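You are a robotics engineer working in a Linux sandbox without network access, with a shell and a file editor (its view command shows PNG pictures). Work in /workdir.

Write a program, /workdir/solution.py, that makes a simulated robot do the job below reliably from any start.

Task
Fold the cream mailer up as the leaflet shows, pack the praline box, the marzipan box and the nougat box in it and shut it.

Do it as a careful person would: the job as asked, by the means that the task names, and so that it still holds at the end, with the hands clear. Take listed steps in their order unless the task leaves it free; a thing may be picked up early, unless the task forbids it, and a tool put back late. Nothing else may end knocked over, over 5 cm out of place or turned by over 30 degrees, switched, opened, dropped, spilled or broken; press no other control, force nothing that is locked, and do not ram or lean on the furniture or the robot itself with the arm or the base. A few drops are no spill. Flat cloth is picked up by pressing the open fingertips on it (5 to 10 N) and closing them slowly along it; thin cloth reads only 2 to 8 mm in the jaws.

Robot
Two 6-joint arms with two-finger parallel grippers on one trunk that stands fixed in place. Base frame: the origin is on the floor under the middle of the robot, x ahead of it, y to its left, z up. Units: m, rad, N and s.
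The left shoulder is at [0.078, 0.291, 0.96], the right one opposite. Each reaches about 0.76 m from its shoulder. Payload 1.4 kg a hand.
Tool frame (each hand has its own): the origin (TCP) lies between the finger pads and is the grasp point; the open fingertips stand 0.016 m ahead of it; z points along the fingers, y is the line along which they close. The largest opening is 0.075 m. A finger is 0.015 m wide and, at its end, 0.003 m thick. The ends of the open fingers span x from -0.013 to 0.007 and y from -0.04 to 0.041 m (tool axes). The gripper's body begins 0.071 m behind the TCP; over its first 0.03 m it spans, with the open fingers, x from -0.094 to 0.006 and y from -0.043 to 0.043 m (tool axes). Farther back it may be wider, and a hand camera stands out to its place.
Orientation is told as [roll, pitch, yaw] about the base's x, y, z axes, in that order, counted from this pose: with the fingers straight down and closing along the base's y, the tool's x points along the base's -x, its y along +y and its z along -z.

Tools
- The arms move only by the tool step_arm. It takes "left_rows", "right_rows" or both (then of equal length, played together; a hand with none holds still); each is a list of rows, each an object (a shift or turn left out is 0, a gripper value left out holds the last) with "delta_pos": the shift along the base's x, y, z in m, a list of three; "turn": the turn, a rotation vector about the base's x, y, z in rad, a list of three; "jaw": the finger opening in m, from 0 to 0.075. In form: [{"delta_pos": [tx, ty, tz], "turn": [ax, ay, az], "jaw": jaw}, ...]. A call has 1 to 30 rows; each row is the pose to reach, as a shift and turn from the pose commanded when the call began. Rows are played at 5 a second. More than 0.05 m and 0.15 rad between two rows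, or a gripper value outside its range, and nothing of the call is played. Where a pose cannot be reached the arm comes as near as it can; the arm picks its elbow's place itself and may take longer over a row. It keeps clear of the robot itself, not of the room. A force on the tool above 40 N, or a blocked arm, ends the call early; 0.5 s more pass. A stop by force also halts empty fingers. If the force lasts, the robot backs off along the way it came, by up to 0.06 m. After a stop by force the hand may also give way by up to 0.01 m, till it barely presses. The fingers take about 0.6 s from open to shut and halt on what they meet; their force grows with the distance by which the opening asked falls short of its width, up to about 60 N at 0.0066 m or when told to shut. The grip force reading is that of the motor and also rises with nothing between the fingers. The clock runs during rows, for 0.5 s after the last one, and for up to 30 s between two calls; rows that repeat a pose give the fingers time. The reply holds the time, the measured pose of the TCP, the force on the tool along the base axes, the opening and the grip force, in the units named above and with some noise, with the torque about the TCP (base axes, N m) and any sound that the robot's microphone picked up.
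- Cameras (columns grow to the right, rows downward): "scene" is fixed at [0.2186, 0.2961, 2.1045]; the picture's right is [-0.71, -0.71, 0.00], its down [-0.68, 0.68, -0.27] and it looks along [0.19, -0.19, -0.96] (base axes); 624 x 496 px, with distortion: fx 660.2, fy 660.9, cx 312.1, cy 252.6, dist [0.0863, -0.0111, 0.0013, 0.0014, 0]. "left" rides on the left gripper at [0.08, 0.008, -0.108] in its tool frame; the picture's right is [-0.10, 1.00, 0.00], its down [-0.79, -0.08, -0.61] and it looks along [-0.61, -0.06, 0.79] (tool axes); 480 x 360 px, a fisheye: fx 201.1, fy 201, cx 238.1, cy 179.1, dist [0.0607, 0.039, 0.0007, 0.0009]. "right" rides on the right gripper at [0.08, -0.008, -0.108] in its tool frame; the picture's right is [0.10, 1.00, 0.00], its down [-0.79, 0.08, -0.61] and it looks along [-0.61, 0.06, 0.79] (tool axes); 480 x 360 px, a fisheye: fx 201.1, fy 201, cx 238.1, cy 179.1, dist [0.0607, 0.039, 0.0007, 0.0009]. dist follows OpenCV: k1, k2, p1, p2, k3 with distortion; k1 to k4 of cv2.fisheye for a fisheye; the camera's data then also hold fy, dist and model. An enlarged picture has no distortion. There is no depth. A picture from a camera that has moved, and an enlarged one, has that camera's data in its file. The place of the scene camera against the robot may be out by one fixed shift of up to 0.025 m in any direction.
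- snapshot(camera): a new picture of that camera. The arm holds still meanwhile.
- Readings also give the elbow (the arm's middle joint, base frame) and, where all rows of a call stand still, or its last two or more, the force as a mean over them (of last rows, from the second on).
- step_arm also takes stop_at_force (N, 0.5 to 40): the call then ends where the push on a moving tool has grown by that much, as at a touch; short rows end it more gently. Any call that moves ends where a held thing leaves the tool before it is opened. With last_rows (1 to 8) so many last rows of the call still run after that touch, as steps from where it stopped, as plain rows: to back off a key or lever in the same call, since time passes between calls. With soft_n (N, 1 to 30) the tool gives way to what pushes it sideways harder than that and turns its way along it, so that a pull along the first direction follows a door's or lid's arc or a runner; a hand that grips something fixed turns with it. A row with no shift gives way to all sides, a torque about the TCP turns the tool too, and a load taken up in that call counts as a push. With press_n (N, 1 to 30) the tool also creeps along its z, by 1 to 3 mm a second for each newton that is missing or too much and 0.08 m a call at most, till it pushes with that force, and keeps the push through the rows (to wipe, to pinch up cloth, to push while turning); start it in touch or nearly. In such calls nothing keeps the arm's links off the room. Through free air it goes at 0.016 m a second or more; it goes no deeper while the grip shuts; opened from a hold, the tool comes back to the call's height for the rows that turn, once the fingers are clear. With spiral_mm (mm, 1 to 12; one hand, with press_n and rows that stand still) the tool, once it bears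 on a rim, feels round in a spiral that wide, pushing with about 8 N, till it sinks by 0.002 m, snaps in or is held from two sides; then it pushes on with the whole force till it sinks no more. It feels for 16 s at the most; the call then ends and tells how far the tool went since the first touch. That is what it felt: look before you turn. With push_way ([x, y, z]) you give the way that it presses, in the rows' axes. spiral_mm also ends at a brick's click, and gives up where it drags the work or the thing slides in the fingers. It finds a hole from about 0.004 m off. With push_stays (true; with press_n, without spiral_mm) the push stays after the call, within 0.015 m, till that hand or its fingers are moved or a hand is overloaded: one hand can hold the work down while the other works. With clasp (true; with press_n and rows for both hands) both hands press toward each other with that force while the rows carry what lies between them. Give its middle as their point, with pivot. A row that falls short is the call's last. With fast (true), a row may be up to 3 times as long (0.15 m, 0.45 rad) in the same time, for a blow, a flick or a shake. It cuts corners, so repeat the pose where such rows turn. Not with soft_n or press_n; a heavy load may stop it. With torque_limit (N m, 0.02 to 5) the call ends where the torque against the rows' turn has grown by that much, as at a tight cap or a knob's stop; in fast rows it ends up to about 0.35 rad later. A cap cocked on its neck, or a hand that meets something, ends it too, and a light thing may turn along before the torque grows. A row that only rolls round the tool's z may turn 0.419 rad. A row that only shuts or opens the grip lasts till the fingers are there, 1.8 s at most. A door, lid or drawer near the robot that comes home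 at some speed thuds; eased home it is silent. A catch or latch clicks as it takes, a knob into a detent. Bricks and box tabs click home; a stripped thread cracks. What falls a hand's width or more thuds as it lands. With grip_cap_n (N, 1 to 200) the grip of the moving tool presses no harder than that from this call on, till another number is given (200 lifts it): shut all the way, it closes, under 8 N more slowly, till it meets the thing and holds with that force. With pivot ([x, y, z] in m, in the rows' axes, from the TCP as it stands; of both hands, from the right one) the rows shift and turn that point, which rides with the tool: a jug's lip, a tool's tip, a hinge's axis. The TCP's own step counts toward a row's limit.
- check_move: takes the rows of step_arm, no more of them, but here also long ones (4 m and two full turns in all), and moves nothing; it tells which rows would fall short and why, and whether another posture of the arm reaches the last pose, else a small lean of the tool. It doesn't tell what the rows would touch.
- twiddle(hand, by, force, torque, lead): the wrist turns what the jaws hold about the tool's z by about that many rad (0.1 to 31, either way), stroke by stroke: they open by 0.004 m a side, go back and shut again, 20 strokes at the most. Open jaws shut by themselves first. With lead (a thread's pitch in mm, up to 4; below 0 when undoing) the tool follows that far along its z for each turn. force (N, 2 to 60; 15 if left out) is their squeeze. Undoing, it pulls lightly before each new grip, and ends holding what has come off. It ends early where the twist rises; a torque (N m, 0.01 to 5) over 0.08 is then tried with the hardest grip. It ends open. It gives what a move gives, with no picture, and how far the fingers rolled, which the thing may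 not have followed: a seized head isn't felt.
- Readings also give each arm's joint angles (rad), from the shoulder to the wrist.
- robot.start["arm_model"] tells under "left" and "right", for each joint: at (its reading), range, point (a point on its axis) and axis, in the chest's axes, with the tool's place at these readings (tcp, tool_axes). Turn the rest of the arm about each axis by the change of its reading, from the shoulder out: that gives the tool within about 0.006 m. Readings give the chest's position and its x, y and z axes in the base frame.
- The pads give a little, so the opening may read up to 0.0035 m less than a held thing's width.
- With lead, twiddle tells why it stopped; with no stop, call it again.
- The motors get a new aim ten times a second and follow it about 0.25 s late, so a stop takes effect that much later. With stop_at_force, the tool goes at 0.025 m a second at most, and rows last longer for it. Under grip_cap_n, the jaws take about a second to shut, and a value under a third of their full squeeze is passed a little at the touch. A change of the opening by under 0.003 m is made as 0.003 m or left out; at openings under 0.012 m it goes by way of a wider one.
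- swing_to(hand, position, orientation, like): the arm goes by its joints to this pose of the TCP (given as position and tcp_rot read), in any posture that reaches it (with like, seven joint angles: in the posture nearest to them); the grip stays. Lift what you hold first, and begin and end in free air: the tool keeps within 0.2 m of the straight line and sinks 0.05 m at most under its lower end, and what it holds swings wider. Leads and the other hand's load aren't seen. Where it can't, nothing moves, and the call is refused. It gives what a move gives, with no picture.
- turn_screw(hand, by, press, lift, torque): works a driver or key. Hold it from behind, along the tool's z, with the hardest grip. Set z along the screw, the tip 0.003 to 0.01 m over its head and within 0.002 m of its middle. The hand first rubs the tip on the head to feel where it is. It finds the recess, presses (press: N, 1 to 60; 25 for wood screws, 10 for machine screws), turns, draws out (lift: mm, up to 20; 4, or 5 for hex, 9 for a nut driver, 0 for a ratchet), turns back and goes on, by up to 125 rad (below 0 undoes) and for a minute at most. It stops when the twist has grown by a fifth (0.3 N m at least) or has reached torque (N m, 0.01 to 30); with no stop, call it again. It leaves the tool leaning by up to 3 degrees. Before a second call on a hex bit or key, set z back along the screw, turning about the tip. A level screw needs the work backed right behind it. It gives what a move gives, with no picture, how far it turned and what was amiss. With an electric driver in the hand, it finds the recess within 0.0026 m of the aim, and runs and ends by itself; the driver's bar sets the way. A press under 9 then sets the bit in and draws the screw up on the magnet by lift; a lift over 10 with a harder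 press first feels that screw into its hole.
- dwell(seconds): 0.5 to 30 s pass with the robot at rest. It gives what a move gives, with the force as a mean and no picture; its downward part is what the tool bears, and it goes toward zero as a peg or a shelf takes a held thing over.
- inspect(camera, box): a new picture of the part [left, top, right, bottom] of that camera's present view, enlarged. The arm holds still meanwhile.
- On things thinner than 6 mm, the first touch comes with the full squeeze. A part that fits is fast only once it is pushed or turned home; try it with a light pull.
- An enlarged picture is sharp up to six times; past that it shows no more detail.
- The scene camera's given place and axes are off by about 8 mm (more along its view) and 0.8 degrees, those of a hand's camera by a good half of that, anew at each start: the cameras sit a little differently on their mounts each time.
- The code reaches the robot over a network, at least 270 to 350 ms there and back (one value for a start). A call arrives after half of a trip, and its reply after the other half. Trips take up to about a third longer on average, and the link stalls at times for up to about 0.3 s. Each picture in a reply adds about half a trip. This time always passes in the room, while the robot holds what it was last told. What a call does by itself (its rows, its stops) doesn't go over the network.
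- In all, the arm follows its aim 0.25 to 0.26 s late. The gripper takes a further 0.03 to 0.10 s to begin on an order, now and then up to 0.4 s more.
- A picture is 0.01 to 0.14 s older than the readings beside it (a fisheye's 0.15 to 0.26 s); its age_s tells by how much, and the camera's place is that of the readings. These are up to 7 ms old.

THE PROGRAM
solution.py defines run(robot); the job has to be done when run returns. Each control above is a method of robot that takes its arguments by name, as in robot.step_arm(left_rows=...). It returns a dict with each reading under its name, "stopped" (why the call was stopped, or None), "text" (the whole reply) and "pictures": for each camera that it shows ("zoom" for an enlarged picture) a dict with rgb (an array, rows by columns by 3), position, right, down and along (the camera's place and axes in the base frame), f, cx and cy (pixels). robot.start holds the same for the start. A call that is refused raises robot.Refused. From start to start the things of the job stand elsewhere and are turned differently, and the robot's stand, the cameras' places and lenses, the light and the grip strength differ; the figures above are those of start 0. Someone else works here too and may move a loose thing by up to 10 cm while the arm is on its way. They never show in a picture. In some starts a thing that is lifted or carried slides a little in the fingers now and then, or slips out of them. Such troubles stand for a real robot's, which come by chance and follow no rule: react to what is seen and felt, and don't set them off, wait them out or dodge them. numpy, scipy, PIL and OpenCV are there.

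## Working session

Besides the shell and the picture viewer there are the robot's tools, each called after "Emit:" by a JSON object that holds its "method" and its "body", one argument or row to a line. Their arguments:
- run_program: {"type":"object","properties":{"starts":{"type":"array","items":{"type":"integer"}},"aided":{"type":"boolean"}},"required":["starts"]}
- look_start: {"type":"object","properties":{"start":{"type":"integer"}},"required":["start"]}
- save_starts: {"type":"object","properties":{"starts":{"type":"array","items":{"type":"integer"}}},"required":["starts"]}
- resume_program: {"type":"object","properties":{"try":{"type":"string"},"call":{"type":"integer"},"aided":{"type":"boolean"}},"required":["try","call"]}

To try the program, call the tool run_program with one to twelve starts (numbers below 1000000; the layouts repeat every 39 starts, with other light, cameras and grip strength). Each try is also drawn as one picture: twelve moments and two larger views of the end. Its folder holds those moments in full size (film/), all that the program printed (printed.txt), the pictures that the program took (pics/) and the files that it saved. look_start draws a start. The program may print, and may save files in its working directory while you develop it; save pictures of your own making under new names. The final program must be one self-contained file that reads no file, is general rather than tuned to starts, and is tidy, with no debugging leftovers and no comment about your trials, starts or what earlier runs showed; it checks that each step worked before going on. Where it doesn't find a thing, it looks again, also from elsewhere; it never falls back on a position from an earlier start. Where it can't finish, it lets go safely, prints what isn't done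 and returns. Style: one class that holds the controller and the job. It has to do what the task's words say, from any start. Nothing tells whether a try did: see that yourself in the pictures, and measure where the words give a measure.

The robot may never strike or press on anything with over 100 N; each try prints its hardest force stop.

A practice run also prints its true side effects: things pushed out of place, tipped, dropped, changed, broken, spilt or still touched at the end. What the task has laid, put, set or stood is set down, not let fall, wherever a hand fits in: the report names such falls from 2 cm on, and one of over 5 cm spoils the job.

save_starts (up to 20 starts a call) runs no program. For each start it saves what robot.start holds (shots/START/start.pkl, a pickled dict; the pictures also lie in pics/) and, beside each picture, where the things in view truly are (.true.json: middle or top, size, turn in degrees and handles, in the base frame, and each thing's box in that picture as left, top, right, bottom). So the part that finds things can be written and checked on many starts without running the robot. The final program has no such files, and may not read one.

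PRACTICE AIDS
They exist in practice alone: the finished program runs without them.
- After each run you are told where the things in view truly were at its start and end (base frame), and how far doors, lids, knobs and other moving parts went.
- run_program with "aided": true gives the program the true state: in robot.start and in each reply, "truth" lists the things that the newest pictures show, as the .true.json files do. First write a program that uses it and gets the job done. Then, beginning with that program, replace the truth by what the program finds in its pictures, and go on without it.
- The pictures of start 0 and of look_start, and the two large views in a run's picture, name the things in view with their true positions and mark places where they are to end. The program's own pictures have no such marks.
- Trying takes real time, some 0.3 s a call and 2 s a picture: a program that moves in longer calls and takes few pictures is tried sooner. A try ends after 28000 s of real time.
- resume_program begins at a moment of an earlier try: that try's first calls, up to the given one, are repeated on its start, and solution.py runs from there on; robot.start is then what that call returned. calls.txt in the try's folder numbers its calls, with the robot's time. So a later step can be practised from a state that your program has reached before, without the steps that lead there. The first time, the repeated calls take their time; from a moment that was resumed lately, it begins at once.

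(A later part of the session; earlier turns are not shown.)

```bash
cd /workdir && sed -n 1,80p dev/job.py && sed -n 1345,1690p dev/job.py
```

```text
"""Fold the mailer as its leaflet shows, pack the three treat boxes and shut it."""
import re
from collections import Counter
from contextlib import suppress
from functools import cache
from itertools import product, takewhile

import cv2
import numpy as np
from scipy.spatial import cKDTree
from scipy.spatial.transform import Rotation, Slerp

HANDS = ("left", "right")
TABLE = 0.72
UP = np.array([0.0, 0.0, 1.0])
TIP = np.array([0.0, 0.0, 0.016])
DOWNWARD = np.diag([-1.0, 1.0, -1.0])
JOINTS = [0, 1, 3, 4, 5, 6]
STIFFNESS = np.array([80.0, 80.0, 80.0, 12.0, 10.0, 10.0])
FRICTION_LAG = np.array([4.0, 13.0, 8.0, 10.0, 9.0, 7.0]) * 1e-3
UNSEEN_GIVE = np.array([0.0, 0.0, 0.0, 0.01, 0.01, 0.01])
STRAIN = 0.15
STRAIGHT_ELBOW = 0.25
HALF_CARD = 0.0015
OTHER = {"left": "right", "right": "left"}
SIGN = {"left": -1, "right": 1}
SIDE = (" outer", " top", " inner")
EARS = (" front ear", " back ear")
OPEN = 0.03
FLOOR_SPOTS = sorted(product((0, -30, 30, -60, 60), (0, -22, 22, -34, -42)), key=lambda spot: np.hypot(*spot))
HOLD_WAYS = sorted(product((0, -30, 30, -60, 60, -90, 90, -120, 120), (0, 12, -12, 23, -23, 33, -33), (0, -10, -20, -30, 10)),
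                   key=lambda way: np.hypot(*way[1:]))
# Rolling a side up: its three creases' angles, the finger's distance down the inner wall, the hand's lean.
SIDE_ROLL = ((14, 3, 3, 47, 55), (40, 8, 8, 46, 50), (65, 8, 8, 44, 44), (90, 12, 8, 42, 35), (90, 44, 13, 42, 24),
             (90, 74, 14, 42, 12), (90, 86, 30, 42, 6), (90, 90, 50, 43, 2), (90, 88, 72, 45, 0))
# How far backward a crease can rest, and how far forward.
LEAST_ANGLES = {"tuck": -15, "wing": -30, "lid": -48, "back ear": -55}
MOST_ANGLE = 1.85
ELASTIC = 11.0
KEPT = 0.6
SLIP = 0.45
YIELD = 18.0
TUCK_YIELD = 30.0
EAR_PEAK = 156.0
WING_UP = 92.0
LOW_ON_WING = 0.175
TIPPED = 12.0
PAST_UPRIGHT = 98.0
LIFTED = 56.0
TOP_SPOTS = [(81, -8), (78, 16), (83, -22), (80, 24), (77, -14)]
DRAG_GRIP = 10.0
SWAY = 99.0
# Leading the back wall over: its angle, and those of the lid, the wing and the ears that the table bends.
BACK_COURSE = ((35, 0, 25, 0), (70, 0, 5, 0), (100, 0, 0, 0), (134, -34, -8, 0), (162, -62, -15, -75))
# The lid's flaps: the least angle at which each goes into the box, and how far it is swung over.
FLAPS = {"tuck": (52, 124), "left wing": (83, 162), "right wing": (83, 154)}
PUSH_SPOTS = {"front ear": (126, -87), "back ear": (126, 87), "back": (75, 90), "wing": (123, 170), "tuck": (-25, 266)}
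MOST_TRIES = 6
ROOMY = 12.0
HOOK = 32.0
TUCKED = 115.0
SETTLE = 28
CAUGHT = 66.0
TREATS = {"praline box": (0.020, 0.037, 0.0095), "marzipan box": (0.020, 0.038, 0.0085), "nougat box": (0.019, 0.036, 0.0085)}
# Where each box is to lie across the mailer's floor, and how far to the right of that it is lowered.
SLOT = {"praline box": (-41, 0), "marzipan box": (3, 6), "nougat box": (45, 5)}
# The least by which each treat's box is greener or redder than the card.
TINTS = {"praline box": -0.24, "marzipan box": -0.24, "nougat box": 0.05}
GENTLE = 10.0
GRIP_HEIGHT = 0.008
BOARD = 0.01
# Ways to look at something: distance, lean back, lean outward, turn about the fingers.
PARKS = [(0.26, 12, 38), (0.28, 0, 32), (0.28, 26, 44)]
SURVEY_WAYS = [(0.24, 0, 10, 0), (0.17, 8, 8, 0), (0.13, 15, 20, 70), (0.13, 25, -10, -35), (0.14, 15, 45, 0)]
LOOKOUTS = [(0.25, 0.52, 0), (0.32, 0.2, 0), (0.4, 0.1, 14)]
VIAS = [(0, 0.1, 0.24), (-0.06, 0.2, 0.2), (-0.08, 0.1, 0.3)]
SEARCH_SPOTS = [(0.47, -0.22), (0.36, -0.24), (0.58, -0.2), (0.45, -0.05), (0.3, -0.14), (0.47, -0.36), (0.42, 0.12)]

g=lambda v:','.join(f'{x:.0f}' for x in v)

        return False

    # ---- ways of handling the card ----

    def course(self, *stops, step=8):
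        """Crease angles in small steps from the present ones through the stops."""
        path = [{name: self.fold(name) for stop in stops for name in stop}]
        for stop in stops:
            start = path[-1]
            count = 1 + int(max(abs(angle - start[name]) for name, angle in stop.items()) / step)
            path += [{name: angle + (stop.get(name, angle) - angle) * (i + 1) / count for name, angle in start.items()}
                     for i in range(count)]
        return path

    def at_rest(self, path):
        """Where the creases spring back to after this course."""
        rests = {name: self.rests[name] for name in path[0]}
        for folds in path:
            for name, angle in folds.items():
                way = np.sign(angle - rests[name])
                if abs(angle - rests[name]) > ELASTIC:
                    rests[name] = way * max(way * rests[name], min(way * KEPT * (angle - way * ELASTIC), way * angle - ELASTIC))
        return rests

    def effort(self, name, aim, folds, rests, press):
        """The force and torque at a pinch that hold the creases bent and press the floor on the table."""
        (rots, shifts), point, rows, wanted = aim["scene"], aim["point"], [], []
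        for k in np.flatnonzero(CARRIES[1:, NAMES.index(name)]) + 1:
            hinge, axis = rots[k] @ HINGES[k] + shifts[k], rots[k] @ AXES[k]
            rows.append(np.r_[np.cross(axis, point - hinge), axis] / 0.01)
            bent = folds.get(NAMES[k], self.fold(NAMES[k])) - rests.get(NAMES[k], self.rests[NAMES[k]])
            wanted.append(SPRING[k] * np.radians(np.clip(bent, -YIELD, YIELD)) / 0.01)
        on_floor = np.block([[rots[0].T, np.zeros((3, 3))], [np.cross(rots[0].T, point - shifts[0]), rots[0].T]])
        spread = np.array([2, 2, 2, 0.25, 0.5, 0.15])
        rows = np.r_[rows, on_floor / spread[:, None], np.eye(6)[3:] / 0.4]
        return np.linalg.lstsq(rows, np.r_[wanted, 0, 0, -press / spread[2], np.zeros(6)])[0]

    @staticmethod
    def grasp(spot, into, side):
        """A pinch on the flat blank: the fingertips' spot and the tool's axes."""
        across = side * np.cross(UP, into)
        return np.array(spot), np.c_[across, np.cross(into, across), into]

    def pinches(self, name):
        """Ways to pinch a panel."""
        if name == "lid":
            for s, angle, v, side in product((1, -1), (0, 6, 12, 24, 36), (0.161, 0.169, 0.177), (1, -1)):
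                yield self.grasp((s * 0.068, v, 0), (-s * cosd(angle), -sind(angle), 0), side)
            return
        _, hinge, axis, outline = PANELS[name]
        outline, mask = np.array(outline) / 1000, MASKS[NAMES.index(name)]
        centre, out = (outline.min(0) + outline.max(0)) / 2, np.array([-axis[1], axis[0]])
        for angle in np.arange(-105, 106, 7.5):
            into = -turn(UP * np.radians(angle)) @ np.r_[out, 0]
            across = np.cross(UP, into)
            for share in (0, -0.14, 0.14, -0.28, 0.28):
                line = centre + across[:2] * share * np.ptp(outline @ across[:2]) - np.outer(np.arange(120) / 1000, into[:2])
                spot = line[np.argmin(covered(mask, line))] + 0.021 * into[:2]
                if covered(mask, spot + 0.008 * BALL[:, :2]).all() and (spot - np.array(hinge) / 1000) @ out > 0.018:
                    yield from (self.grasp(np.r_[spot, 0], into, side) for side in (1, -1))

    @staticmethod
    def on_panel(name, grasp, scene, jaw=0.0, back=0.0, **more):
        """An aim that rides with a panel, `back` behind the grasp along the fingers."""
        (spot, grip), rot, shift = grasp, scene[0][NAMES.index(name)], scene[1][NAMES.index(name)]
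        return dict(point=rot @ (spot - back * grip[:, 2]) + shift, axes=rot @ grip, at=TIP, jaw=jaw, scene=scene,
                    touch=dict.fromkeys([name] + [side + " wing" for side in HANDS if name == "lid"], 72), **more)

    def find_hold(self, hand, bodies, scenes, spots, force):
        """The aim for pressing the card down with the shut fingers, clear of the other arm's way."""
        other, best = cKDTree(np.concatenate(bodies + [self.obstacle(OTHER[hand]).data])), (-np.inf, None)
        for spot in spots:
            touch = {name: 14 for name, mask in zip(NAMES, MASKS) if covered(mask, np.array(spot) / 1000 + 0.02 * BALL[:, :2]).any()}
            touch["table"] = 14
            point = self.world(np.r_[spot, 4.0])
            away = (point - self.chain[hand]["points"][0])[:2]
            for way in HOLD_WAYS:
                cost = np.linalg.norm(np.subtract(spot, spots[0])) / 8 + max(0, np.hypot(*way[1:]) - 12) / 2.5 + max(0, -SIGN[hand] * way[1]) / 8
                axes = self.basis() @ self.attitude(*way)
                if 12 - cost <= best[0] or np.linalg.norm(away - 0.2 * axes[:2, 2]) > 0.52:
                    continue
                aim = dict(point=point, axes=axes, at=TIP, jaw=0.0, touch=touch, load=np.r_[-force * UP, 0, 0, 0])
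                aims = [dict(aim, scene=scene) for scene in scenes[::-1]] + [dict(aim, point=point + h * UP, scene=scenes[0]) for h in (0.02, 0.05)]
                spares = self.rehearse(hand, aims, other, best[0] + cost)[0]
                if len(spares) == len(aims) and (spare := min(*spares, other.query(self.sent_body(hand, aim))[0].min() * 1000 - 22)) > 0:
                    best = max(best, (spare - cost, aim), key=lambda way: way[0])
        if best[1] is None:
            raise Setback(f"the {hand} hand finds no spot to hold the mailer down")
        return best[1]

    def press(self, hand, aim):
        self.go_to(hand, dict(aim, point=aim["point"] + 0.05 * UP, load=np.zeros(6)))
        self.move({hand: self.landing(aim)}, 15)

    @staticmethod
    def landing(aim):
        """Aims that set the fingertips down first and only then bear on them."""
        on = dict(aim, point=aim["point"] - 0.003 * UP, load=np.zeros(6))
        return [dict(on, point=aim["point"] + 0.01 * UP), dict(on, pace=4), dict(on, rows=2), dict(aim, rows=2), dict(aim, rows=2)]

    def let_go(self, *hands):
        """Take pressing fingers off the card."""
        tips = {hand: place + axes @ TIP for hand in hands for place, axes in [self.pose(hand)]}
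        self.move({hand: [dict(point=tip + 0.004 * UP), dict(point=tip + 0.05 * UP)] for hand, tip in tips.items()}, 15)

    def plan_grip(self, hand, name, start, scenes, bodies):
        """The roomiest pinch on this panel that the hand can keep through the scenes, clear of the other arm's way."""
        other, best = cKDTree(np.concatenate(bodies + [np.zeros((1, 3))])), (0.0, None)
        for grasp in self.pinches(name):
            spares, bodies = self.rehearse(hand, [self.on_panel(name, grasp, scene, 0.003) for scene in scenes], other)
            come = len(spares) == len(scenes) and self.bodies(hand, [self.on_panel(name, grasp, start, OPEN, back) for back in (0, 0.022, self.clear_of(name))])
            if come:
                best = max(best, (min(come[0], *spares) + 300 * min(0.065, other.query(bodies[0])[0].min()), grasp), key=lambda way: way[0])
        if best[1] is None:
            raise Setback(f"the {hand} hand cannot take the {name}")
        return best[1]

    @staticmethod
    def clear_of(name):
        """How far behind a pinch the fingers are clear of the card."""
        return 0.085 if name == "lid" else 0.045

    def pinch(self, hand, name, grasp):
        self.go_to(hand, self.on_panel(name, grasp, self.scene({}), OPEN, self.clear_of(name)))
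        self.glance(hand)
        scene = self.scene({})
        self.steer(hand, [self.on_panel(name, grasp, scene, OPEN, back) for back in (self.clear_of(name), 0)], pace=12)
        self.held[hand] = name, grasp
        self.move({hand: [self.on_panel(name, grasp, scene, 0.008, rows=3, ease=True), self.on_panel(name, grasp, scene, rows=5)]}, trimmed=True)
        self.check_pinch(hand)

    def gripping(self, hand):
        return self.reading[hand + "_width"] > 0.001

    def check_pinch(self, hand):
        if not self.gripping(hand):
            raise Setback(f"the {hand} hand does not have the {self.held[hand][0]}")

    def holding(self, hand, scene, press=0.0, **more):
        return self.on_panel(*self.held[hand], scene, load=np.r_[-press * UP, 0, 0, 0], **more)

    def lead(self, hand, path, press=0.0, stay=0, heave=lambda folds: 0.0):
        """Lead the creases by the pinched panel along the course, as far as the hand reaches, and stay for so many seconds.

        press is the force on the floor, heave gives a downward force that the creases take on top of their own."""
        (name, grasp), aims = self.held[hand], []
        for count, folds in enumerate(path, 1):
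            aim = self.on_panel(name, grasp, self.scene(folds), folds=folds)
            aims.append(dict(aim, load=self.effort(name, aim, folds, self.at_rest(path[:count]), press) - heave(folds) * np.r_[UP, 0, 0, 0]))
        aims[1:] = takewhile(lambda aim: self.joints_for(hand, aim["point"] - aim["axes"] @ TIP, aim["axes"], self.last[hand]["q"])[1], aims[1:])
        self.move({hand: aims + [dict(aims[-1], rows=2 + 5 * stay)]}, 10)
        self.rests.update(self.at_rest(path[:len(aims)]))
        self.check_pinch(hand)

    def sprung(self):
        """Where the creases that a hand holds would rest without it."""
        return {name: self.rests[name] for name, led in zip(NAMES, self.led()) if led}

    def relax(self, hand):
        self.lead(hand, self.course(self.sprung()))

    def tow(self, hand, goal):
        """Draw the mailer over the table by the pinched panel."""
        places = self.route(goal)
        aims = [self.on_panel(*self.held[hand], self.scene({}, place), load=self.last[hand]["load"]) for place in places]
        self.move({hand: aims + [dict(aims[-1], rows=2)]}, 15)
        self.state[PLACE] = places[-1]
        self.check_pinch(hand)

    def release(self, hand):
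        (name, grasp), scene = self.held.pop(hand), self.scene({})
        self.move({hand: [self.on_panel(name, grasp, scene, OPEN, rows=4), self.on_panel(name, grasp, scene, OPEN, self.clear_of(name))]}, 12)

    # ---- moving the mailer ----

    def leeway(self, places):
        """For each place of the mailer, how far it keeps from the things round it, in mm."""
        card = self.edge_points(*self.scene({}, np.zeros(3)), UP, slice(None, None, 4))[0]
        points = (card[:, 0] + 1j * card[:, 1]) * np.exp(1j * places[:, 2:]) + places[:, :2] @ [[1], [1j]]
        spare = (np.minimum(points.real.mean(1) - 0.02, places[:, 0] + 0.03) - self.table_edge) * 1000
        for centre, yaw, half in self.blocks.values():
            near = (points - centre[:2] @ [1, 1j]) * np.exp(-1j * yaw)
            beside = np.maximum(np.abs(near.real) - half[0], np.abs(near.imag) - half[1])
            spare = np.minimum(spare, np.maximum(beside, card[:, 2] - centre[2] - half[2]).min(1) * 1000)
        return spare

    def suppose(self, places, plan):
        """The first of these places at which the plan can be made, and that plan."""
        state, last = self.state.copy(), dict(self.last)
        for place in places:
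            self.state[PLACE] = place
            try:
                return place, plan()
            except Setback:
                continue
            finally:
                self.state, self.last = state.copy(), dict(last)
        raise Setback("the hands find no place where they can work on the mailer")

    def places_near(self, x, y, yaw, inset=0.07):
        """Free places for the standing mailer, so far in from the table's edge; the nearest to this one first."""
        steps = np.array(list(product((0, -0.025, 0.025, -0.05), (0, 0.04, -0.04, 0.08, 0.12, 0.16, 0.2), (0, -10, 10, -20))))
        steps = steps[np.argsort(np.linalg.norm(steps / (0.025, 0.05, 9), axis=1), kind="stable")]
        places = (steps + (x, y, yaw)) * (1, 1, np.pi / 180)
        return places[(self.leeway(places) > 15) & (places[:, 0] > self.table_edge + inset)][:14]

    def flat_places(self):
        """Free places at which the right hand reaches the wing and can lead it over; the best first."""
        wanted = np.clip(self.table_edge + 0.07, 0.335, 0.365)
        x, y, more = np.array(list(product(np.arange(0.315, 0.38, 0.01), np.arange(0.16, 0.33, 0.02), (0, 6, -6)))).T
        places = np.c_[x, y, -np.radians(108.5 + 200 * (x - 0.325) + 50 * (y - 0.2) + more)]
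        cost = np.hypot(2 * (x - wanted), y - 0.2) + np.abs(more - 2) / 100 + 0.01 * np.maximum(25 - self.leeway(places), 0)
        return places[np.argsort(cost)[:12]]

    def arrange(self, plan, places, within=np.inf):
        """Make the plan. If it cannot be made here, or not so near to one of the places, bring the mailer to the first that allows it."""
        goal = None
        for moves in range(10):
            here, others = self.state[PLACE].copy(), list(places())
            stay = moves > 4 or min((self.apart(here, place) for place in others), default=0) < within
            if stay and goal is not None and self.apart(here, goal) < 0.02:
                with suppress(Setback):
                    return self.insist(self.suppose, [here], plan)[1]
                others = [place for place in others if self.apart(here, place) > 0.015]
            goal, made = self.suppose([here] + others if stay else others + [here], plan)
            if goal is here:
                return made
            self.bring(goal)
            self.look()
        raise Setback("the mailer does not come to where the hands can work on it")

    def bring(self, goal):
        """Take the mailer toward this place: by a wall or wing if one can be pinched, else by pressing on it."""
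        scenes = [self.scene({}, place) for place in self.route(goal)[::-4]]
        ways = list(product(["front"] * (self.fold("front") > 50) + [side + " wing" for side in HANDS if self.fold("back") > 20], HANDS))
        for name, hand in ways:
            try:
                grasp = self.plan_grip(hand, name, self.scene({}), scenes, [])
            except Setback:
                continue
            self.pinch(hand, name, grasp)
            self.tow(hand, goal)
            return self.release(hand)
        self.slide(self.route(goal))

    def route(self, goal):
        """Places in small steps from the blank's present one to the goal, round what is in the way."""
        start, best = self.state[PLACE].copy(), (np.inf, None)
        start[2] = goal[2] + wrapped(start[2] - goal[2])
        parts = np.linspace(0, 1, 13)[1:, None]
        for *shift, share in [(0, 0, 0.5)] + list(product(np.arange(-0.12, 0.121, 0.04), np.arange(-0.08, 0.161, 0.04), (0, 0.25, 0.5, 0.75, 1))):
            via = np.r_[(start[:2] + goal[:2]) / 2 + shift, start[2] + share * (goal[2] - start[2])]
            places = np.r_[[start], start + parts * (via - start), via + parts * (goal - via)]
            length = np.cumsum(np.r_[0, np.linalg.norm(np.diff(places, axis=0) * (1, 1, 0.15), axis=1)])
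            if length[-1] < best[0]:
                spare = self.leeway(places)
                cost = length[-1] + 0.02 * np.maximum(min(25, spare[0], spare[-1]) - 3 - spare, 0).max()
                steps = np.linspace(0, length[-1], 2 + int(length[-1] / 0.012))
                if cost < best[0]:
                    best = (cost, np.array([np.interp(steps, length, column) for column in places.T]).T)
        return best[1]

    def plan_slide(self, places):
        """Tracks for both hands' fingertips on the flat card, along as many of the places as they can follow."""
        spots = np.stack(np.meshgrid(np.arange(-0.2, 0.21, 0.02), np.arange(-0.1, 0.27, 0.02)), -1).reshape(-1, 2)
        raised = CARRIES[np.abs(self.state[FOLD]) > 0.15].any(0)
        flat = BLANK * (GAPS[raised].min(0, initial=255) > 60)
        spots = spots[covered(flat, spots[:, None] + 0.016 * BALL[:, :2]).all(1)] @ [1, 1j]
        turns, middles = np.exp(1j * places[:, 2:]), places[:, :2] @ [[1], [1j]]
        tracks = spots * turns + middles
        travel = np.abs(tracks - tracks[0])
        tracks += (SLIP + 0.01 / (travel + 0.015)) * (tracks - tracks[0])
        under = (tracks - middles) / turns
        doubt = 0.01 + 0.15 * travel[..., None, None]
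        astray = ~covered(flat, np.stack([under.real, under.imag], -1)[:, :, None] + doubt * BALL[:, :2]).all(-1)
        strain = {}
        for hand in HANDS:
            far = np.abs(tracks - self.chain[hand]["points"][0][:2] @ [1, 1j])
            strain[hand] = np.max([(far - 0.44) / 0.16, (0.32 - far) / 0.08, astray * 2.0,
                                   (max(0.28, self.table_edge + 0.02) + 0.03 - tracks.real) / 0.03], 0)
        apart = tracks[:, :, None] - tracks[:, None]
        worst = np.maximum(np.maximum(strain["left"][:, :, None], strain["right"][:, None]),
                           np.maximum((0.27 - np.abs(apart)) / 0.08, (0.22 - apart.imag) / 0.1))
        worst = np.maximum.accumulate(worst)
        for count in range(np.sum(worst.min((1, 2)) < 1), 1, -1):
            for pair in np.argsort(worst[count - 1], axis=None)[:min(8, np.sum(worst[count - 1] < 1))]:
                ways = {hand: self.along(hand, tracks[:count, pick]) for hand, pick in zip(HANDS, np.unravel_index(pair, worst.shape[1:]))}
                arms = [[self.bodies(hand, [ways[hand][k]]) for hand in HANDS] for k in (0, count // 2, -1)]
                if all(left and right and cKDTree(left[1][0]).query(right[1][0])[0].min() > 0.045 for left, right in arms):
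                    return ways, places[:count]
        return {}, places[:1]

    def plan_drag(self, goal):
        """A track for one hand's fingertips on the floor panel, straight toward the goal as far as there is room."""
        start = self.state[PLACE]
        places = np.linspace(start, np.r_[goal[:2], start[2]], 2 + int(np.hypot(*(goal - start)[:2]) / 0.012))[:8]
        spare = self.leeway(places)
        places = places[np.minimum.accumulate(spare) >= min(spare[0] - 1, 15)]
        track = (self.world(np.array([0, 25, 0]))[:2] + (1.2 + SLIP) * (places - start)[:, :2]) @ [1, 1j]
        for hand in sorted(HANDS, key=lambda hand: SIGN[hand] * start[1]):
            if len(places) > 2 and self.bodies(hand, self.along(hand, track)):
                return {hand: self.along(hand, track)}, places
        return {}, places[:1]

    def along(self, hand, track):
        """Aims for the shut fingertips on the flat card, at points given as complex numbers."""
        points, scene = np.c_[track.real, track.imag, np.full(len(track), TABLE + 0.004)], self.scene({})
        return [dict(point=point, axes=self.leant(hand, point), at=TIP, jaw=0.0, scene=scene, touch=dict.fromkeys(NAMES + ["table"], 30))
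                for point in points]

    def slide(self, route, force=8.0):
        """Press the blank with both hands and draw it along the route; where they get nowhere, draw it nearer with one."""
        ways, places = self.plan_slide(route)
        if len(places) < min(5, len(route)):
            ways, places = max((ways, places), self.plan_drag(route[-1]), key=lambda plan: len(plan[1]))
        if not ways:
            raise Setback("the hands cannot draw the blank along")
        for hand in sorted(ways, key=lambda hand: -self.obstacle(OTHER[hand]).query(ways[hand][0]["point"] + 0.1 * UP)[0]):
            self.go_to(hand, dict(ways[hand][0], point=ways[hand][0]["point"] + 0.04 * UP))
        self.move({hand: self.landing(dict(way[0], load=np.r_[-force * UP, 0, 0, 0])) for hand, way in ways.items()}, 15)
        for way in ways.values():
            for aim, step in zip(way, np.gradient([aim["point"] for aim in way], axis=0)):
                aim["load"] = np.r_[force * (0.4 * unit(step + 1e-9) - UP), 0, 0, 0]
        self.move({hand: way + [dict(way[-1], rows=2), dict(way[-1], load=np.r_[-force * UP, 0, 0, 0], rows=2)]
                   for hand, way in ways.items()})
        self.let_go(*ways)
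        self.loosen(42 * self.apart(places[0], places[-1]) ** 0.5, 10 / len(ways))
        self.state[PLACE] = places[-1]

    def leant(self, hand, point):
        """Fingers down, with the wrist leant toward the shoulder by as much as the distance asks."""
        way = point - self.chain[hand]["points"][0]
        lean = np.interp(np.hypot(*way[:2]), (0.4, 0.48, 0.62), (0, 8, 36))
        return turn(UP * np.arctan2(way[1], way[0])) @ turn(np.radians([0, -lean, 0])) @ DOWNWARD

    # ---- the back and front walls ----

    def by_flap(self, name, axes, far, height, jaw=28, force=(0, 0), aside=0.0, **more):
        """An aim for the outer fingertip, so far out from a flat flap's crease and so high."""
        out, _, middle = outer_edge(name)
        return self.aim(middle + far * out + height * UP + aside * np.cross(UP, out), axes, jaw,
                        force[0] * out + force[1] * UP, at=(0, jaw / 2 * np.sign(axes[:, 1] @ out), 16),
                        scene=self.scene(more.get("folds", {})), touch={name: 70, "table": 12}, **more)

    def lift_by_edge(self, hand, name, axes, push):
        """Press one fingertip against a flat flap's cut edge and raise the flap by friction, in one stroke."""
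```

```bash
cd /workdir && sed -n 1690,2230p dev/job.py
```

```text
        """Press one fingertip against a flat flap's cut edge and raise the flap by friction, in one stroke."""
        def at(angle, force=(0, 0), gap=0.0, rows=1):
            far = reach + gap
            return self.by_flap(name, axes, far * cosd(angle), far * sind(angle), force=force, rows=rows)

        reach = outer_edge(name)[1]
        self.move({hand: [self.by_flap(name, axes, reach + 7, 25), dict(at(0, (0, -3), 7), pace=5), at(0, (0, -3), 7, 2)]})
        aims = [at(0, (-push, -4), rows=rows) for rows in (5, 2)]
        for angle in np.linspace(4, LIFTED, 14):
            way, across = angle - 5, 1.5 + angle / 40
            aims.append(at(angle, (-push * cosd(way) - across * sind(way), across * cosd(way) - push * sind(way))))
        self.move({hand: aims + [aims[-1], at(LIFTED - 6, gap=3, rows=4)]})
        self.peak(hand, name, {})
        self.set_folds(self.at_rest([{name: LIFTED - 6}]))
        self.move({hand: [self.by_flap(name, axes, reach + 8, 35)]}, 10)

    def push_over(self, name, axes, first, last, aside=0.0):
        """Aims that hook one finger under a slightly raised flap and carry its edge round the crease."""
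        out, reach, _ = outer_edge(name)
        lean = np.degrees(np.arctan2(-axes[:, 2] @ out, -axes[2, 2]))

        def at(angle, gap, pushing):
            turned = min(angle + lean, 90)
            far, beside = reach - 13 * sind(turned), 13 * cosd(turned) + 1.5 * sind(turned)
            force = pushing * SPRING[NAMES.index(name)] * np.radians(min(angle - first + 5, YIELD)) / far * 1000
            return self.by_flap(name, axes, far * cosd(angle) + beside * sind(angle) + gap, 1.5 + far * sind(angle) - beside * cosd(angle),
                                32, (-force * sind(angle), force * cosd(angle)), aside, pace=7, folds={name: angle})

        rest = self.at_rest([{name: last}])[name]
        come = [self.by_flap(name, axes, reach * cosd(first) + 8, reach * sind(first) + 15, 32, aside=aside, folds={name: first}), at(first, 9, 0)]
        work = [at(angle, -2 * cosd(min(angle + lean, 90)), 1) for angle in np.linspace(first, last, 2 + int((last - first) / 8))]
        leave = [at(angle, 0, 0.5 * (angle > rest + 11)) for angle in np.linspace(last, rest, 2 + int((last - rest) / 12))[1:]]
        leave += [at(rest, 10, 0), self.by_flap(name, axes, reach * cosd(rest) + 12, reach + 20, 32, aside=aside, folds={name: rest})]
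        return come, work, leave

    def bodies(self, hand, aims, other=None):
        """The least spare room along these aims and the arm's points, or None where one cannot be taken."""
        spares, bodies = self.rehearse(hand, aims, other)
        return (min(spares), bodies) if len(spares) == len(aims) else None

    def wing_axes(self, aims_for, leans):
        """The right tool's axes, as upright as may be, with which one pad faces the flat wing's outer edge."""
        best = (-np.inf, None, None)
        for lean_u, lean_v, heading in product((10, 14, 18), leans, (0, 10, -10)):
            cost = (lean_u - 10) / 1.5 + abs(lean_v + 14) / 6 + abs(heading) / 3
            if 12 - cost > best[0]:
                axes = self.attitude(heading, lean_u, lean_v)
                found = self.bodies("right", aims_for(axes))
                if found and found[0] - cost > best[0]:
                    best = (found[0] - cost, axes, found[1])
        if best[1] is None:
            raise Setback("the right hand cannot get at the wing")
        return best[1:]

    def plan_wing(self):
        name = "right wing"
        lift, first = self.wing_axes(lambda axes: [self.by_flap(name, axes, outer_edge(name)[1] + 9, 2), self.by_flap(name, axes, 36, 42)], (-14, -19, -6))
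        push, second = self.wing_axes(lambda axes: sum(self.push_over(name, axes, 20, WING_UP), [])[::2], (-14, -20, -26, -32, -38, -6))
        hold = self.find_hold("left", first + second, [self.scene({name: 0}), self.scene({name: WING_UP})], [(-50, 181), (-35, 181), (-65, 181)], 18)
        self.set_folds({name: 50})
        self.plan_back()
        return lift, push, hold

    def raise_wing(self):
        """Lift the right wing by its edge and push it up, so that there is something to take the blank by."""
        name, (lift, push, hold) = "right wing", self.arrange(self.plan_wing, self.flat_places, 0.014)
        print('wing',-100*lift[:,2],-100*push[:,2],'hold',self.local(hold['point']),np.degrees(np.arccos(-hold['axes'][2,2])))
        self.press("left", hold)
        for force in [*np.roll((8, 9, 10, 6, 7), self.tries["raising the wing"] - 1)[:4], None]:
            self.go_to("right", self.by_flap(name, lift, outer_edge(name)[1] + 7, 25))
            self.glance("right")
            if self.fold(name) > 13:
                break
            if force is None:
                raise Setback("the wing slips off the fingertip")
            self.lift_by_edge("right", name, lift, force)
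        come, work, leave = self.push_over(name, push, self.fold(name), WING_UP)
        self.steer("right", come)
        self.move({"right": work + [dict(work[-1], rows=3)]}, trimmed=True)
        self.peak("right", name, {name: WING_UP})
        self.move({"right": leave})
        self.let_go("left")

    def plan_back(self):
        """The pinch on the right wing that leads the back wall farthest over, its course, and the left hand's hold."""
        name, ears = "right wing", [side + " back ear" for side in HANDS]
        stops = [{"back": back, "lid": lid, name: wing} | dict.fromkeys(ears, min(ear, self.fold(ears[0]), 0))
                 for back, lid, wing, ear in BACK_COURSE if back > self.fold("back") + 15]
        path = self.course(*stops, step=7)
        scenes, found = [self.scene(folds) for folds in path], []
        for grasp in self.pinches(name):
            if grasp[0][1] > LOW_ON_WING + 0.012 * (self.tries["setbacks"] // 2):
                continue
            aims = [self.on_panel(name, grasp, scenes[0], OPEN, back) for back in (0, 0.022, 0.045)]
            spares, bodies = self.rehearse("right", aims + [self.on_panel(name, grasp, scene, 0.003) for scene in scenes])
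            if len(spares) > 3 and path[len(spares) - 4]["back"] > 152:
                found.append((4 * len(spares) + min(spares[:-1]) + np.mean(spares) - 400 * grasp[0][1], len(spares) - 3, grasp, bodies))
        if not found:
            raise Setback("the right hand cannot lead the back wall over")
        _, count, grasp, bodies = max(found, key=lambda way: way[0])
        return grasp, path[:count], self.find_hold("left", bodies, scenes[:count:3] + [scenes[count - 1]], FLOOR_SPOTS, 12)

    def bear_down(self, hand):
        """Push on in short heaves, each harder than the last, till the hand has come down to its aim."""
        place, axes = self.true_pose(hand, self.last[hand]["q"])
        stay = dict(point=place + axes @ TIP, axes=axes, load=self.last[hand]["load"] - np.r_[4 * UP, 0, 0, 0])
        for strain in (STRAIN, 0.2, 0.25, 0.3):
            if self.pose(hand)[0][2] > place[2] + 0.007:
                heave = dict(stay, load=stay["load"] * strain / STRAIN, strain=strain)
                self.move({hand: [dict(heave, rows=5), dict(heave, rows=4), dict(stay, rows=5), dict(stay, rows=2)]})
                self.peak(hand, "", {"strain": 100 * strain})

    def raise_back(self):
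        """Lead the back wall far over by the wing, with the lid kept up, so that it springs back to upright."""
        grasp, path, hold = self.arrange(self.plan_back, self.flat_places)
        print('back', path[-1]['back'], grasp[0] * 1000, grasp[1][:, 2], self.local(hold['point']))
        self.press("left", hold)
        self.pinch("right", "right wing", grasp)
        self.lead("right", path, 5, 1, lambda folds: np.interp(folds["back"], (126, 136), (0, 12)))
        self.peak("right", "", path[-1])
        self.bear_down("right")
        self.reading = self.robot.dwell(seconds=28)
        self.peak("right", "", path[-1])
        self.relax("right")
        self.set_folds({side + " back ear": self.rests[side + " back ear"] for side in HANDS})
        self.let_go("left")
        self.park("left")
        if self.fold("front") < 20:
            return self.crease_front()
        self.release("right")

    def plan_crease(self, grasp):
        """Aims that swing the floor up by the wing about the front wall's crease, and the left hand's hold on that wall."""
        angles = np.linspace(0, 75, 11)
        aims = [self.on_panel("right wing", grasp, self.scene({"front": a}, tip=("front", a)), 0.003) for a in angles]
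        bodies = self.rehearse("right", aims)[1]
        if len(bodies) < 10:
            raise Setback("the floor cannot be swung up")
        aims = aims[:len(bodies)]
        spots = [(u, v) for u in (-40, -65, -15) for v in (-72, -82)]
        return aims, angles[len(aims) - 1], self.find_hold("left", bodies, [aim["scene"] for aim in aims[::3] + aims[4:]], spots, 16)

    def crease_front(self):
        """Hold the front wall down and swing the floor up by the wing, so that the wall stays a little raised."""
        def plan(start):
            tipped = [self.scene({"front": a}, tip=("front", a)) for a in (0, 35, 68)]
            grasp = self.held["right"][1] if self.held else self.plan_grip("right", "right wing", start, tipped, [])
            self.last["right"] = dict(q=self.joints_at("right", self.on_panel("right wing", grasp, tipped[0])), jaw=0.003)
            self.plan_crease(grasp)
            self.set_folds({"front": 31})
            self.plan_push()
            return grasp

        def plan_from_here():
            start = self.scene({})
            return self.suppose(self.places_near(0.42, 0.2, -92, 0.095), lambda: plan(start))

        place, grasp = plan_from_here() if self.held else self.arrange(plan_from_here, lambda: self.places_near(0.42, 0.2, -92, 0.095))
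        if not self.held:
            self.pinch("right", "right wing", grasp)
        self.tow("right", place)
        self.look()
        aims, peak, hold = self.insist(self.plan_crease, self.held["right"][1])
        print('crease', place * [1000, 1000, 57.3], peak, self.local(hold['point']),-100*hold['axes'][:,2]@self.basis())
        self.press("left", hold)
        aims = [dict(aim, jaw=0.0, load=np.r_[aim["scene"][0][0][:, 2] * 3 * i / 10, 0, 0, 0]) for i, aim in enumerate(aims)]
        self.move({"right": aims + [dict(aims[-1], rows=10)]}, 12)
        self.peak("right", "front", {"front": peak})
        self.set_folds(self.at_rest([{"front": peak}]))
        self.move({"right": [dict(aim, load=np.zeros(6)) for aim in aims[:3:-1]]}, 15)
        self.move({"right": [dict(aims[0], load=np.zeros(6))],
                   "left": [dict(point=hold["point"] + step) for step in ((0, 0, 0.005), (-0.02, 0, 0.07))]}, 15)
        self.release("right")

    def plan_push(self):
        """The left hand's pinch on the front wall, the angle to which it pushes the wall up for that, and the right hand's hold."""
        found = []
        for slant, angle in product((-12, 0, 8, 16, 24), (62, 69, 76)):
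            grasp = self.grasp((-0.03, -0.098, 0), (sind(slant), cosd(slant), 0), 1)
            aims = sum(self.push_aims(grasp, angle), [])[::2]
            clear = self.bodies("left", aims)
            if clear and (last := self.farthest("left", "front", grasp, angle)) > 108:
                found.append((clear[0] + (slant - angle) / 4 + min(last, 118) / 2, grasp, angle, aims, clear[1]))
        for _, grasp, angle, aims, bodies in sorted(found, key=lambda way: -way[0])[:4]:
            with suppress(Setback):
                bodies += [self.sent_body("left", aim) for aim in aims[-2:]]
                hold = self.find_hold("right", bodies, [aims[0]["scene"], aims[-1]["scene"]], list(product((52, 64), (-12, -22, -4))), 20)
                return grasp, angle, dict(hold, load=hold["load"] + np.r_[self.basis() @ (0, -2.5, 0), 0, 0, 0])
        raise Setback("the hands find no way to push the front wall over")

    def push_aims(self, grasp, angle):
        axes = self.basis().T @ self.on_panel("front", grasp, self.scene({"front": angle}))["axes"]
        return self.push_over("front", axes, self.fold("front"), angle, 1000 * grasp[0][0])[:2]

    def farthest(self, hand, name, grasp, first):
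        """The angle up to which the hand can lead a panel by this pinch."""
        return first + 6 * len(self.rehearse(hand, (self.on_panel(name, grasp, self.scene({name: angle}), 0.003) for angle in range(first + 6, 150, 6)))[0])

    def push_front(self):
        """Push the front wall up between the fingers, pinch it and lead it over, so that it stays up."""
        grasp, angle, hold = self.arrange(self.plan_push, lambda: self.places_near(0.42, 0.2, -92))
        print('front',grasp[1][:,2],angle,self.farthest("left", "front", grasp, angle),'hold',self.local(hold['point']),-100*hold['axes'][:,2]@self.basis())
        self.press("right", hold)
        self.go_to("left", self.push_aims(grasp, angle)[0][0])
        self.glance("left")
        come, work = self.push_aims(grasp, angle)
        self.steer("left", come)
        self.move({"left": work}, trimmed=True)
        self.peak("left", "front", work[-1]["folds"])
        self.held["left"], scene = ("front", grasp), self.scene({})
        self.rests.update(self.at_rest([work[-1]["folds"]]))
        self.move({"left": [self.on_panel("front", grasp, scene, jaw, load=work[-1]["load"], rows=5, ease=jaw > 0) for jaw in (0.008, 0.0)]}, trimmed=True)
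        self.check_pinch("left")
        self.lead("left", self.course({"front": angle}), 5)
        self.let_go("right")
        self.park("right")
        self.lead("left", self.course({"front": self.farthest("left", "front", grasp, angle)}), 5, 2)
        self.peak("left", "front", {})
        self.relax("left")
        self.release("left")

    # ---- the ears and the sides ----

    def thread(self, hand, station, keys, ways):
        """The tool's axes by angle, clear of everything and changing little; station gives the aims for an angle and axes."""
        costs, axes = np.array([way[0] for way in ways]), np.array([way[1] for way in ways])
        apart = np.arccos(np.clip((np.einsum("aij,bij->ab", axes, axes) - 1) / 2, -1, 1))
        apart = np.where(apart < 0.62, 5 * apart + 8 * apart ** 2, np.inf)
        tolls, near, other = np.full((len(keys), len(ways)), np.inf), np.ones(len(ways), bool), self.obstacle(OTHER[hand])
        for toll, key in zip(tolls, keys):
            for k in np.flatnonzero(near):
                aims = station(key, axes[k])
                if clear := self.bodies(hand, aims, other):
                    toll[k] = costs[k] + (ROOMY - clear[0]) ** 2 / ROOMY + aims[0]["cost"]
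            near = (apart[toll < np.inf] < np.inf).any(0)

        @cache
        def blocked(i, first, second):
            turning = Slerp(keys[i:i + 2], Rotation.from_matrix(axes[[first, second]]))
            return not self.bodies(hand, [station(angle, turning(angle).as_matrix())[0] for angle in np.linspace(*keys[i:i + 2], 7)[1:-1]], other)
< truncated lines 241-300 >
...urn "back ear" in name and "back" not in self.latched

    def swing_aims(self, hand, name, turning, last):
        """Aims that come up to a flap, aims that push it round, and a function for those that leave it from a given angle."""
        first = self.fold(name)
        lever = (self.push_spot(hand, name)[1] - PANELS[name][1]) @ outer_edge(name)[0][:2] / 1000
        push = SPRING[NAMES.index(name)] * np.radians(TUCK_YIELD if name == "tuck" else YIELD) / lever
        hold, scrapes = self.holding(OTHER[hand], self.scene({}), 6), self.scrapes(name)

        def at(angle, gap=0.0, share=0.0, back=0.0, sway=last):
            axes, folds = turning(np.clip(angle, *turning.times[[0, -1]])).as_matrix(), self.swayed(name, sway) | {name: angle}
            drag = np.interp(angle, (30, 45, 65, 85), (0, 0.7, 0.7, 0)) * scrapes
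            aim = self.touching(*self.push_spot(hand, name, angle), axes, self.scene(folds), gap, share * (push + drag), back, folds=folds, pace=9)
            force, outward = aim["load"][:3], aim["scene"][0][NAMES.index(name)] @ outer_edge(name)[0]
            return dict(aim, firm=outward if share and name != "tuck" and not scrapes else None,
                        partner=dict(hold, load=hold["load"] - np.r_[force, np.cross(aim["point"] - hold["point"], force)]))

        def leave(peak):
            rest = max(first, self.at_rest([{name: peak}])[name])
            eased = [at(peak + (rest - peak) * part, 0, 1 - part, sway=peak) for part in np.linspace(0.2, 1, 5)]
            return eased + [at(rest, 8, back=back, sway=peak) for back in (0, 0.05)]

        work = [at(angle, 0, min(1, (angle - first) / YIELD), sway=angle) for angle in np.linspace(first, last, 2 + int((last - first) / 11))]
        return [at(first, 19, back=0.045, sway=first), at(first, 19, sway=first)], work, leave

    def swing_flap(self, hand, name, last):
        turning = self.insist(self.plan_swing, hand, name, last)
        print('swing',name,*[g(-100*r[:,2]) for r in turning(turning.times).as_matrix()])
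        self.go_to(hand, self.swing_aims(hand, name, turning, last)[0][0])
        self.glance(hand)
        come, work, leave = self.swing_aims(hand, name, turning, last)
        self.steer(hand, come)
        done = self.steer(hand, work, chunk=2 if work[0]["folds"].keys() & {"tuck", "back"} else 4, trimmed=True, astray=8)
        self.peak(hand, name, (work[:1] + done)[-1]['folds'])
        leave = leave((work[:1] + done)[-1]["folds"][name])
        self.move({hand: leave, OTHER[hand]: [aim["partner"] for aim in leave]})
        self.check_pinch(OTHER[hand])

    def roll_aims(self, side, along, lean_v, under):
        """Aims that get under a flat side's end, roll it up over the ears with one finger and clamp it with both.

        A side that has sprung open is taken between the fingers from the first."""
        s, names = SIGN[side], [side + part for part in SIDE]
        ears = {side + " front ear": 90, side + " back ear": 90}
        touch = dict.fromkeys(names + list(ears), 70) | {"floor": 9, "table": 9}

        def axes(lean):
            return turn(np.radians([0, s * lean, 0])) @ self.attitude(0, 0, lean_v)

        tipped = self.scene(ears, tip=(OTHER[side] + " outer", TIPPED))
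        come = [self.aim((s * u, along, under + up), axes(55), 0, scene=tipped, touch=touch, pace=10) for u, up in ((250, 22), (232, 2), (199, 0))]
        work, stations, first = [], np.array(SIDE_ROLL), np.array([self.fold(name) for name in names])
        curled, (outer, _, inner) = first[1:].sum() > 80, map(NAMES.index, names)
        for part in np.linspace(0, 8, 33):
            angles = np.maximum([np.interp(part, range(9), column) for column in stations.T[:3]], np.minimum(first, stations[-1, :3]))
            behind, folds = (90 - angles[0]) * curled, dict(zip(names, angles))
            far, lean = (np.interp(angles.sum() + behind, stations[:, :3].sum(1), column) for column in stations.T[3:])
            rots, shifts = scene = self.scene(folds | ears)
            tip, lean = rots[inner] @ (s * (0.1581 + far / 1000), along / 1000, -0.003) + shifts[inner], lean * (1 + 0.7 * curled)
            jaw = (1000 * (tip - shifts[outer]) @ rots[outer][:, 2] + (3 if curled else 9.7)) / cosd(lean)
            jaw = jaw if part >= 4 or curled else np.interp(part, (1, 4), (0, 60))
            push = np.interp(part, (2, 3), (0.8, 1.8)) * rots[outer if behind else inner][:, 2] @ self.basis()
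            work.append(self.aim(self.local(tip), axes(lean + behind), jaw, push, at=(0, -s * np.sign(axes(0)[0, 1]) * jaw / 2, 16),
                                 scene=scene, touch=touch, folds=folds, pace=7))
        if first.sum() > 45:
            start = dict(work[0], load=np.zeros(6))
            away = np.zeros(3) if curled else -unit(work[0]["load"][:3])
            come = [dict(start, point=start["point"] + gap * away - back * start["axes"][:, 2], jaw=min(0.075, start["jaw"] + 0.018 * curled))
                    for gap, back in ((0.018, 0.045), (0.018, 0), (0.004, 0))]
        shut = dict(zip(names, (90, 71, 109)))
        more = dict(scene=self.scene(shut | ears), touch=touch, folds=shut)
        clamp = [self.aim((s * 85, along, 13), axes(0), 0, rows=6, ease=True, **more),
                 self.aim((s * 85, along, 11), axes(0), 0, (0, 0, -6), rows=8, **more),
                 self.aim((s * 85, along, 6), axes(0), 0, (0, 0, -20), rows=8, **more),
                 self.aim((s * 83, along - 25, 85), axes(0), 28, pace=14, **more)]
        return come, work, clamp

    def plan_roll(self, hand, other=None):
        best = (-np.inf, None, None)
        for along, lean_v, under in product((-5, -15, 5), (-15, -8, -22, -29), (20, 28, 36)):
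            cost = abs(lean_v + 15) / 7 + abs(along + 10) / 8 + (under - 20) / 3
            if ROOMY - cost > best[0]:
                come, work, clamp = self.roll_aims(hand, along, lean_v, under)
                found = self.bodies(hand, come + work[::4] + [dict(clamp[1], jaw=0.028), clamp[3]], other)
                if found and found[0] - cost > best[0]:
                    best = (found[0] - cost, (along, lean_v, under), found[1])
        if best[1] is None:
            raise Setback(f"the {hand} hand cannot roll its side up")
        return best[1:]

    def roll_side(self, hand):
        """See that the back wall is upright, tip the mailer to get under the side, and roll that up over the ears."""
        other, self.clicks = OTHER[hand], 0
        if "back" not in self.latched and self.fold("back") < 86:
            self.swing_flap(hand, "back", PAST_UPRIGHT)
            self.set_folds({"back": 86, hand + " wing": max(6, self.fold(hand + " wing"))})
            self.look()
        way = self.insist(self.plan_roll, hand, self.obstacle(other))[0]
        come, work, clamp = self.roll_aims(hand, *way)
        print('roll',way)
        self.steer(other, [self.holding(other, come[0]["scene"], 8 * (sum(self.fold(hand + part) for part in SIDE) > 45), rows=5)], tries=1)
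        self.go_to(hand, come[0])
        self.steer(hand, come[:2])
        self.move({hand: come[2:]}, trimmed=True)
        self.peak(hand, "", {})
        self.move({other: [self.holding(other, self.scene({}), 8, rows=5)], hand: [dict(work[0], rows=5)]})
        self.check_pinch(other)
        self.move({hand: work[1:]})
        self.peak(hand, "", work[-1]["folds"])
        self.move({hand: clamp[:2]})
        self.peak(hand, "", {})
        self.move({hand: clamp[2:3] * 2}, cap=DRAG_GRIP)
        self.peak(hand, "", {})
        place, axes = self.pose(hand)
        eased = dict(clamp[2], point=np.r_[clamp[2]["point"][:2], max((place + axes @ TIP)[2], TABLE + 0.007)], load=np.zeros(6))
        self.move({hand: [dict(eased, rows=7), dict(eased, rows=2), dict(eased, jaw=0.028, rows=5, ease=True), clamp[3]]}, cap=DRAG_GRIP)

    def find_top(self, hand, u, v, scenes, bodies, inset=0.0):
        """The aim for both fingertips on the top of this hand's side wall, clear of the other arm's way."""
        s, other, best = SIGN[hand], cKDTree(np.concatenate(bodies + [self.obstacle(OTHER[hand]).data])), (-np.inf, None)
        for heading, lean_u, lean_v in product((90, -90, 60, -60, 0), (0, 10, 20, 30), (0, -10, -20)):
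            spot = (s * (u - inset * abs(sind(heading)) * min(lean_u / 15, 1)), v, 67)
            aim = self.aim(spot, self.attitude(heading, s * lean_u, lean_v), 24 * (abs(heading) == 90 and lean_v == 0),
                           scene=scenes[0], touch={hand + part: 16 for part in SIDE + EARS + (" wing",)} | {"lid": 8})
            found = self.bodies(hand, [dict(aim, scene=scene) for scene in scenes] + [dict(aim, point=aim["point"] + 0.04 * UP)], other)
            if found and found[0] + 4 * abs(sind(heading)) - np.hypot(lean_u, lean_v) / 4 > best[0]:
                best = (found[0] + 4 * abs(sind(heading)) - np.hypot(lean_u, lean_v) / 4, aim)
        if best[1] is None:
            raise Setback(f"the {hand} hand cannot press on its side wall")
        return best[1]

    def press_top(self, hand, aim, force):
        self.go_to(hand, dict(aim, point=aim["point"] + 0.04 * UP))
        self.steer(hand, [dict(aim, point=aim["point"] + 0.009 * UP)])
        aim = dict(aim, load=np.r_[-force * UP, 0, 0, 0])
        self.move({hand: [dict(aim, rows=10), dict(aim, rows=3)]}, trimmed=True)
        self.peak(hand, "", {})

    def plan_side(self, hand, start):
        """The other hand's pinch on the front wall, as that stands at the start, with which this one can fold its side."""
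        other = OTHER[hand]
        self.set_folds({"front": 88})
        scenes = [self.scene({}), self.scene({}, tip=(other + " outer", TIPPED))]
        grasp = self.plan_grip(other, "front", start, scenes, self.plan_roll(hand)[1])
        self.last[other] = dict(q=self.joints_at(other, self.on_panel("front", grasp, scenes[0])), jaw=0.003)
        for ear in self.loose_ears(hand):
            self.plan_swing(hand, ear, EAR_PEAK)
            self.set_folds({ear: 88})
        if "back" not in self.latched:
            self.set_folds({"back": min(self.fold("back"), 77)})
            self.plan_swing(hand, "back", PAST_UPRIGHT)
        return grasp

    def loose_ears(self, side):
        return [side + ear for ear in EARS if self.fold(side + ear) < 72 and self.fold(side + " outer") < 25]

    def joints_at(self, hand, aim):
        return self.reach(hand, aim["point"] - aim["axes"] @ aim["at"], aim["axes"], self.chain[hand]["rest"])

    def take_front(self, side):
        """Hold the front wall upright with the other hand, at a place where this side can be folded."""
        def plan():
            start = self.scene({})
            return self.suppose([*self.places_near(0.395, 0.11, -90), self.state[PLACE].copy()], lambda: self.plan_side(side, start))

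        hand, (place, grasp) = OTHER[side], self.arrange(plan, lambda: self.places_near(0.41, 0.14, -90))
        print('side', place * [1000, 1000, 57.3], grasp[0] * 1000, grasp[1][:, 2])
        self.pinch(hand, "front", grasp)
        if self.apart(place, self.state[PLACE]) > 0.008:
            self.lead(hand, self.course({"front": 88}), 1)
            self.tow(hand, place)
        self.lead(hand, self.course({"front": 88}), 8)

    def rolled(self, side):
        return self.fold(side + " outer") > 78 and sum(self.fold(side + part) for part in SIDE) > 250

    def press_side(self, hand):
        """Press on the rolled side wall, here and there, till both its tabs have clicked home."""
        names, tries = [hand + part for part in SIDE], self.tries[f"pressing the {hand} side home"]
        if self.clicks < 2 and tries < MOST_TRIES:
            self.press_top(hand, self.insist(self.find_top, hand, *TOP_SPOTS[tries - 1], [self.scene({})], [], 4.5), 19)
            self.let_go(hand)
            self.set_folds(dict.fromkeys(names, 90))
            return
        self.latch(dict.fromkeys(names + [hand + ear for ear in EARS], 90) | {"front": 89.5, "back": 90.5})
        self.release(OTHER[hand])

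    def latch(self, folds):
        """Note creases that cannot move any more."""
        self.set_folds(folds)
        self.rests.update(folds)
        self.latched.update(folds)
        for k in FOLD.start + np.array([NAMES.index(name) for name in folds]):
            self.cov[k] = self.cov[:, k] = 0
            self.cov[k, k] = 1e-5

    # ---- the lid ----

    def loose_flaps(self, hand):
        """Those of the lid's flaps that are this hand's to fold and that would not yet go into the box."""
        return [name for name in ["tuck"] * (hand == "left") + [hand + " wing"] if self.fold(name) < FLAPS[name][0] - 3 * self.tries[name]]

    def plan_flaps(self, hand):
        """The panel by which the other hand keeps the lid, its pinch and the lid's angle, and how this hand swings its flaps."""
        other, start, flaps = OTHER[hand], self.scene({}), self.loose_flaps(hand)
        panels = ["lid"] * (self.fold(other + " wing") < 25) + [name for name in ("tuck", other + " wing") if self.fold(name) > 45 and name not in flaps]

        def plan(held, lid):
            self.set_folds({"lid": lid})
            scenes = [(name, self.scene({name: angle})) for name in flaps for angle in (0, 90, FLAPS[name][1])]
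            away = [self.touching(*self.push_spot(hand, name), self.attitude(0, SIGN[hand] * 50, -20), scene) for name, scene in scenes]
            grasp = self.plan_grip(other, held, start, [scene for _, scene in scenes], [aim["point"] + (HAND - TIP) @ aim["axes"].T for aim in away])
            self.last[other] = dict(q=self.joints_at(other, self.on_panel(held, grasp, self.scene({}))), jaw=0.003)
            for name in flaps:
                self.plan_swing(hand, name, FLAPS[name][1])
                self.set_folds(self.at_rest([{name: FLAPS[name][1]}]))
            return held, grasp, lid

        for held, lid in product(panels, (-18, -8, 4) if "tuck" in flaps else (min(self.fold("lid"), 0), -20)):
            try:
                return self.suppose([self.state[PLACE].copy()], lambda: plan(held, lid))[1]
            except Setback:
                continue
        raise Setback(f"the {hand} hand cannot fold the lid's flaps")

    def fold_flaps(self, hand):
        other, (held, grasp, lid) = OTHER[hand], self.arrange(lambda: self.plan_flaps(hand), self.box_places)
        print('flaps', held, lid, grasp[0] * 1000, grasp[1][:, 2])
        flaps = self.loose_flaps(hand)
        self.pinch(other, held, grasp)
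        self.lead(other, self.course({"lid": lid}), 4)
        for name in flaps:
            self.tries[name] += self.fold(name) > FLAPS[name][0] - 12
            self.swing_flap(hand, name, FLAPS[name][1] + 7 * self.tries[name])
        self.park(hand)
        self.relax(other)
        self.release(other)

    def box_places(self):
        return self.places_near(0.38, 0.09, -90)

    def corner_aims(self, u, heading, lean_u):
```

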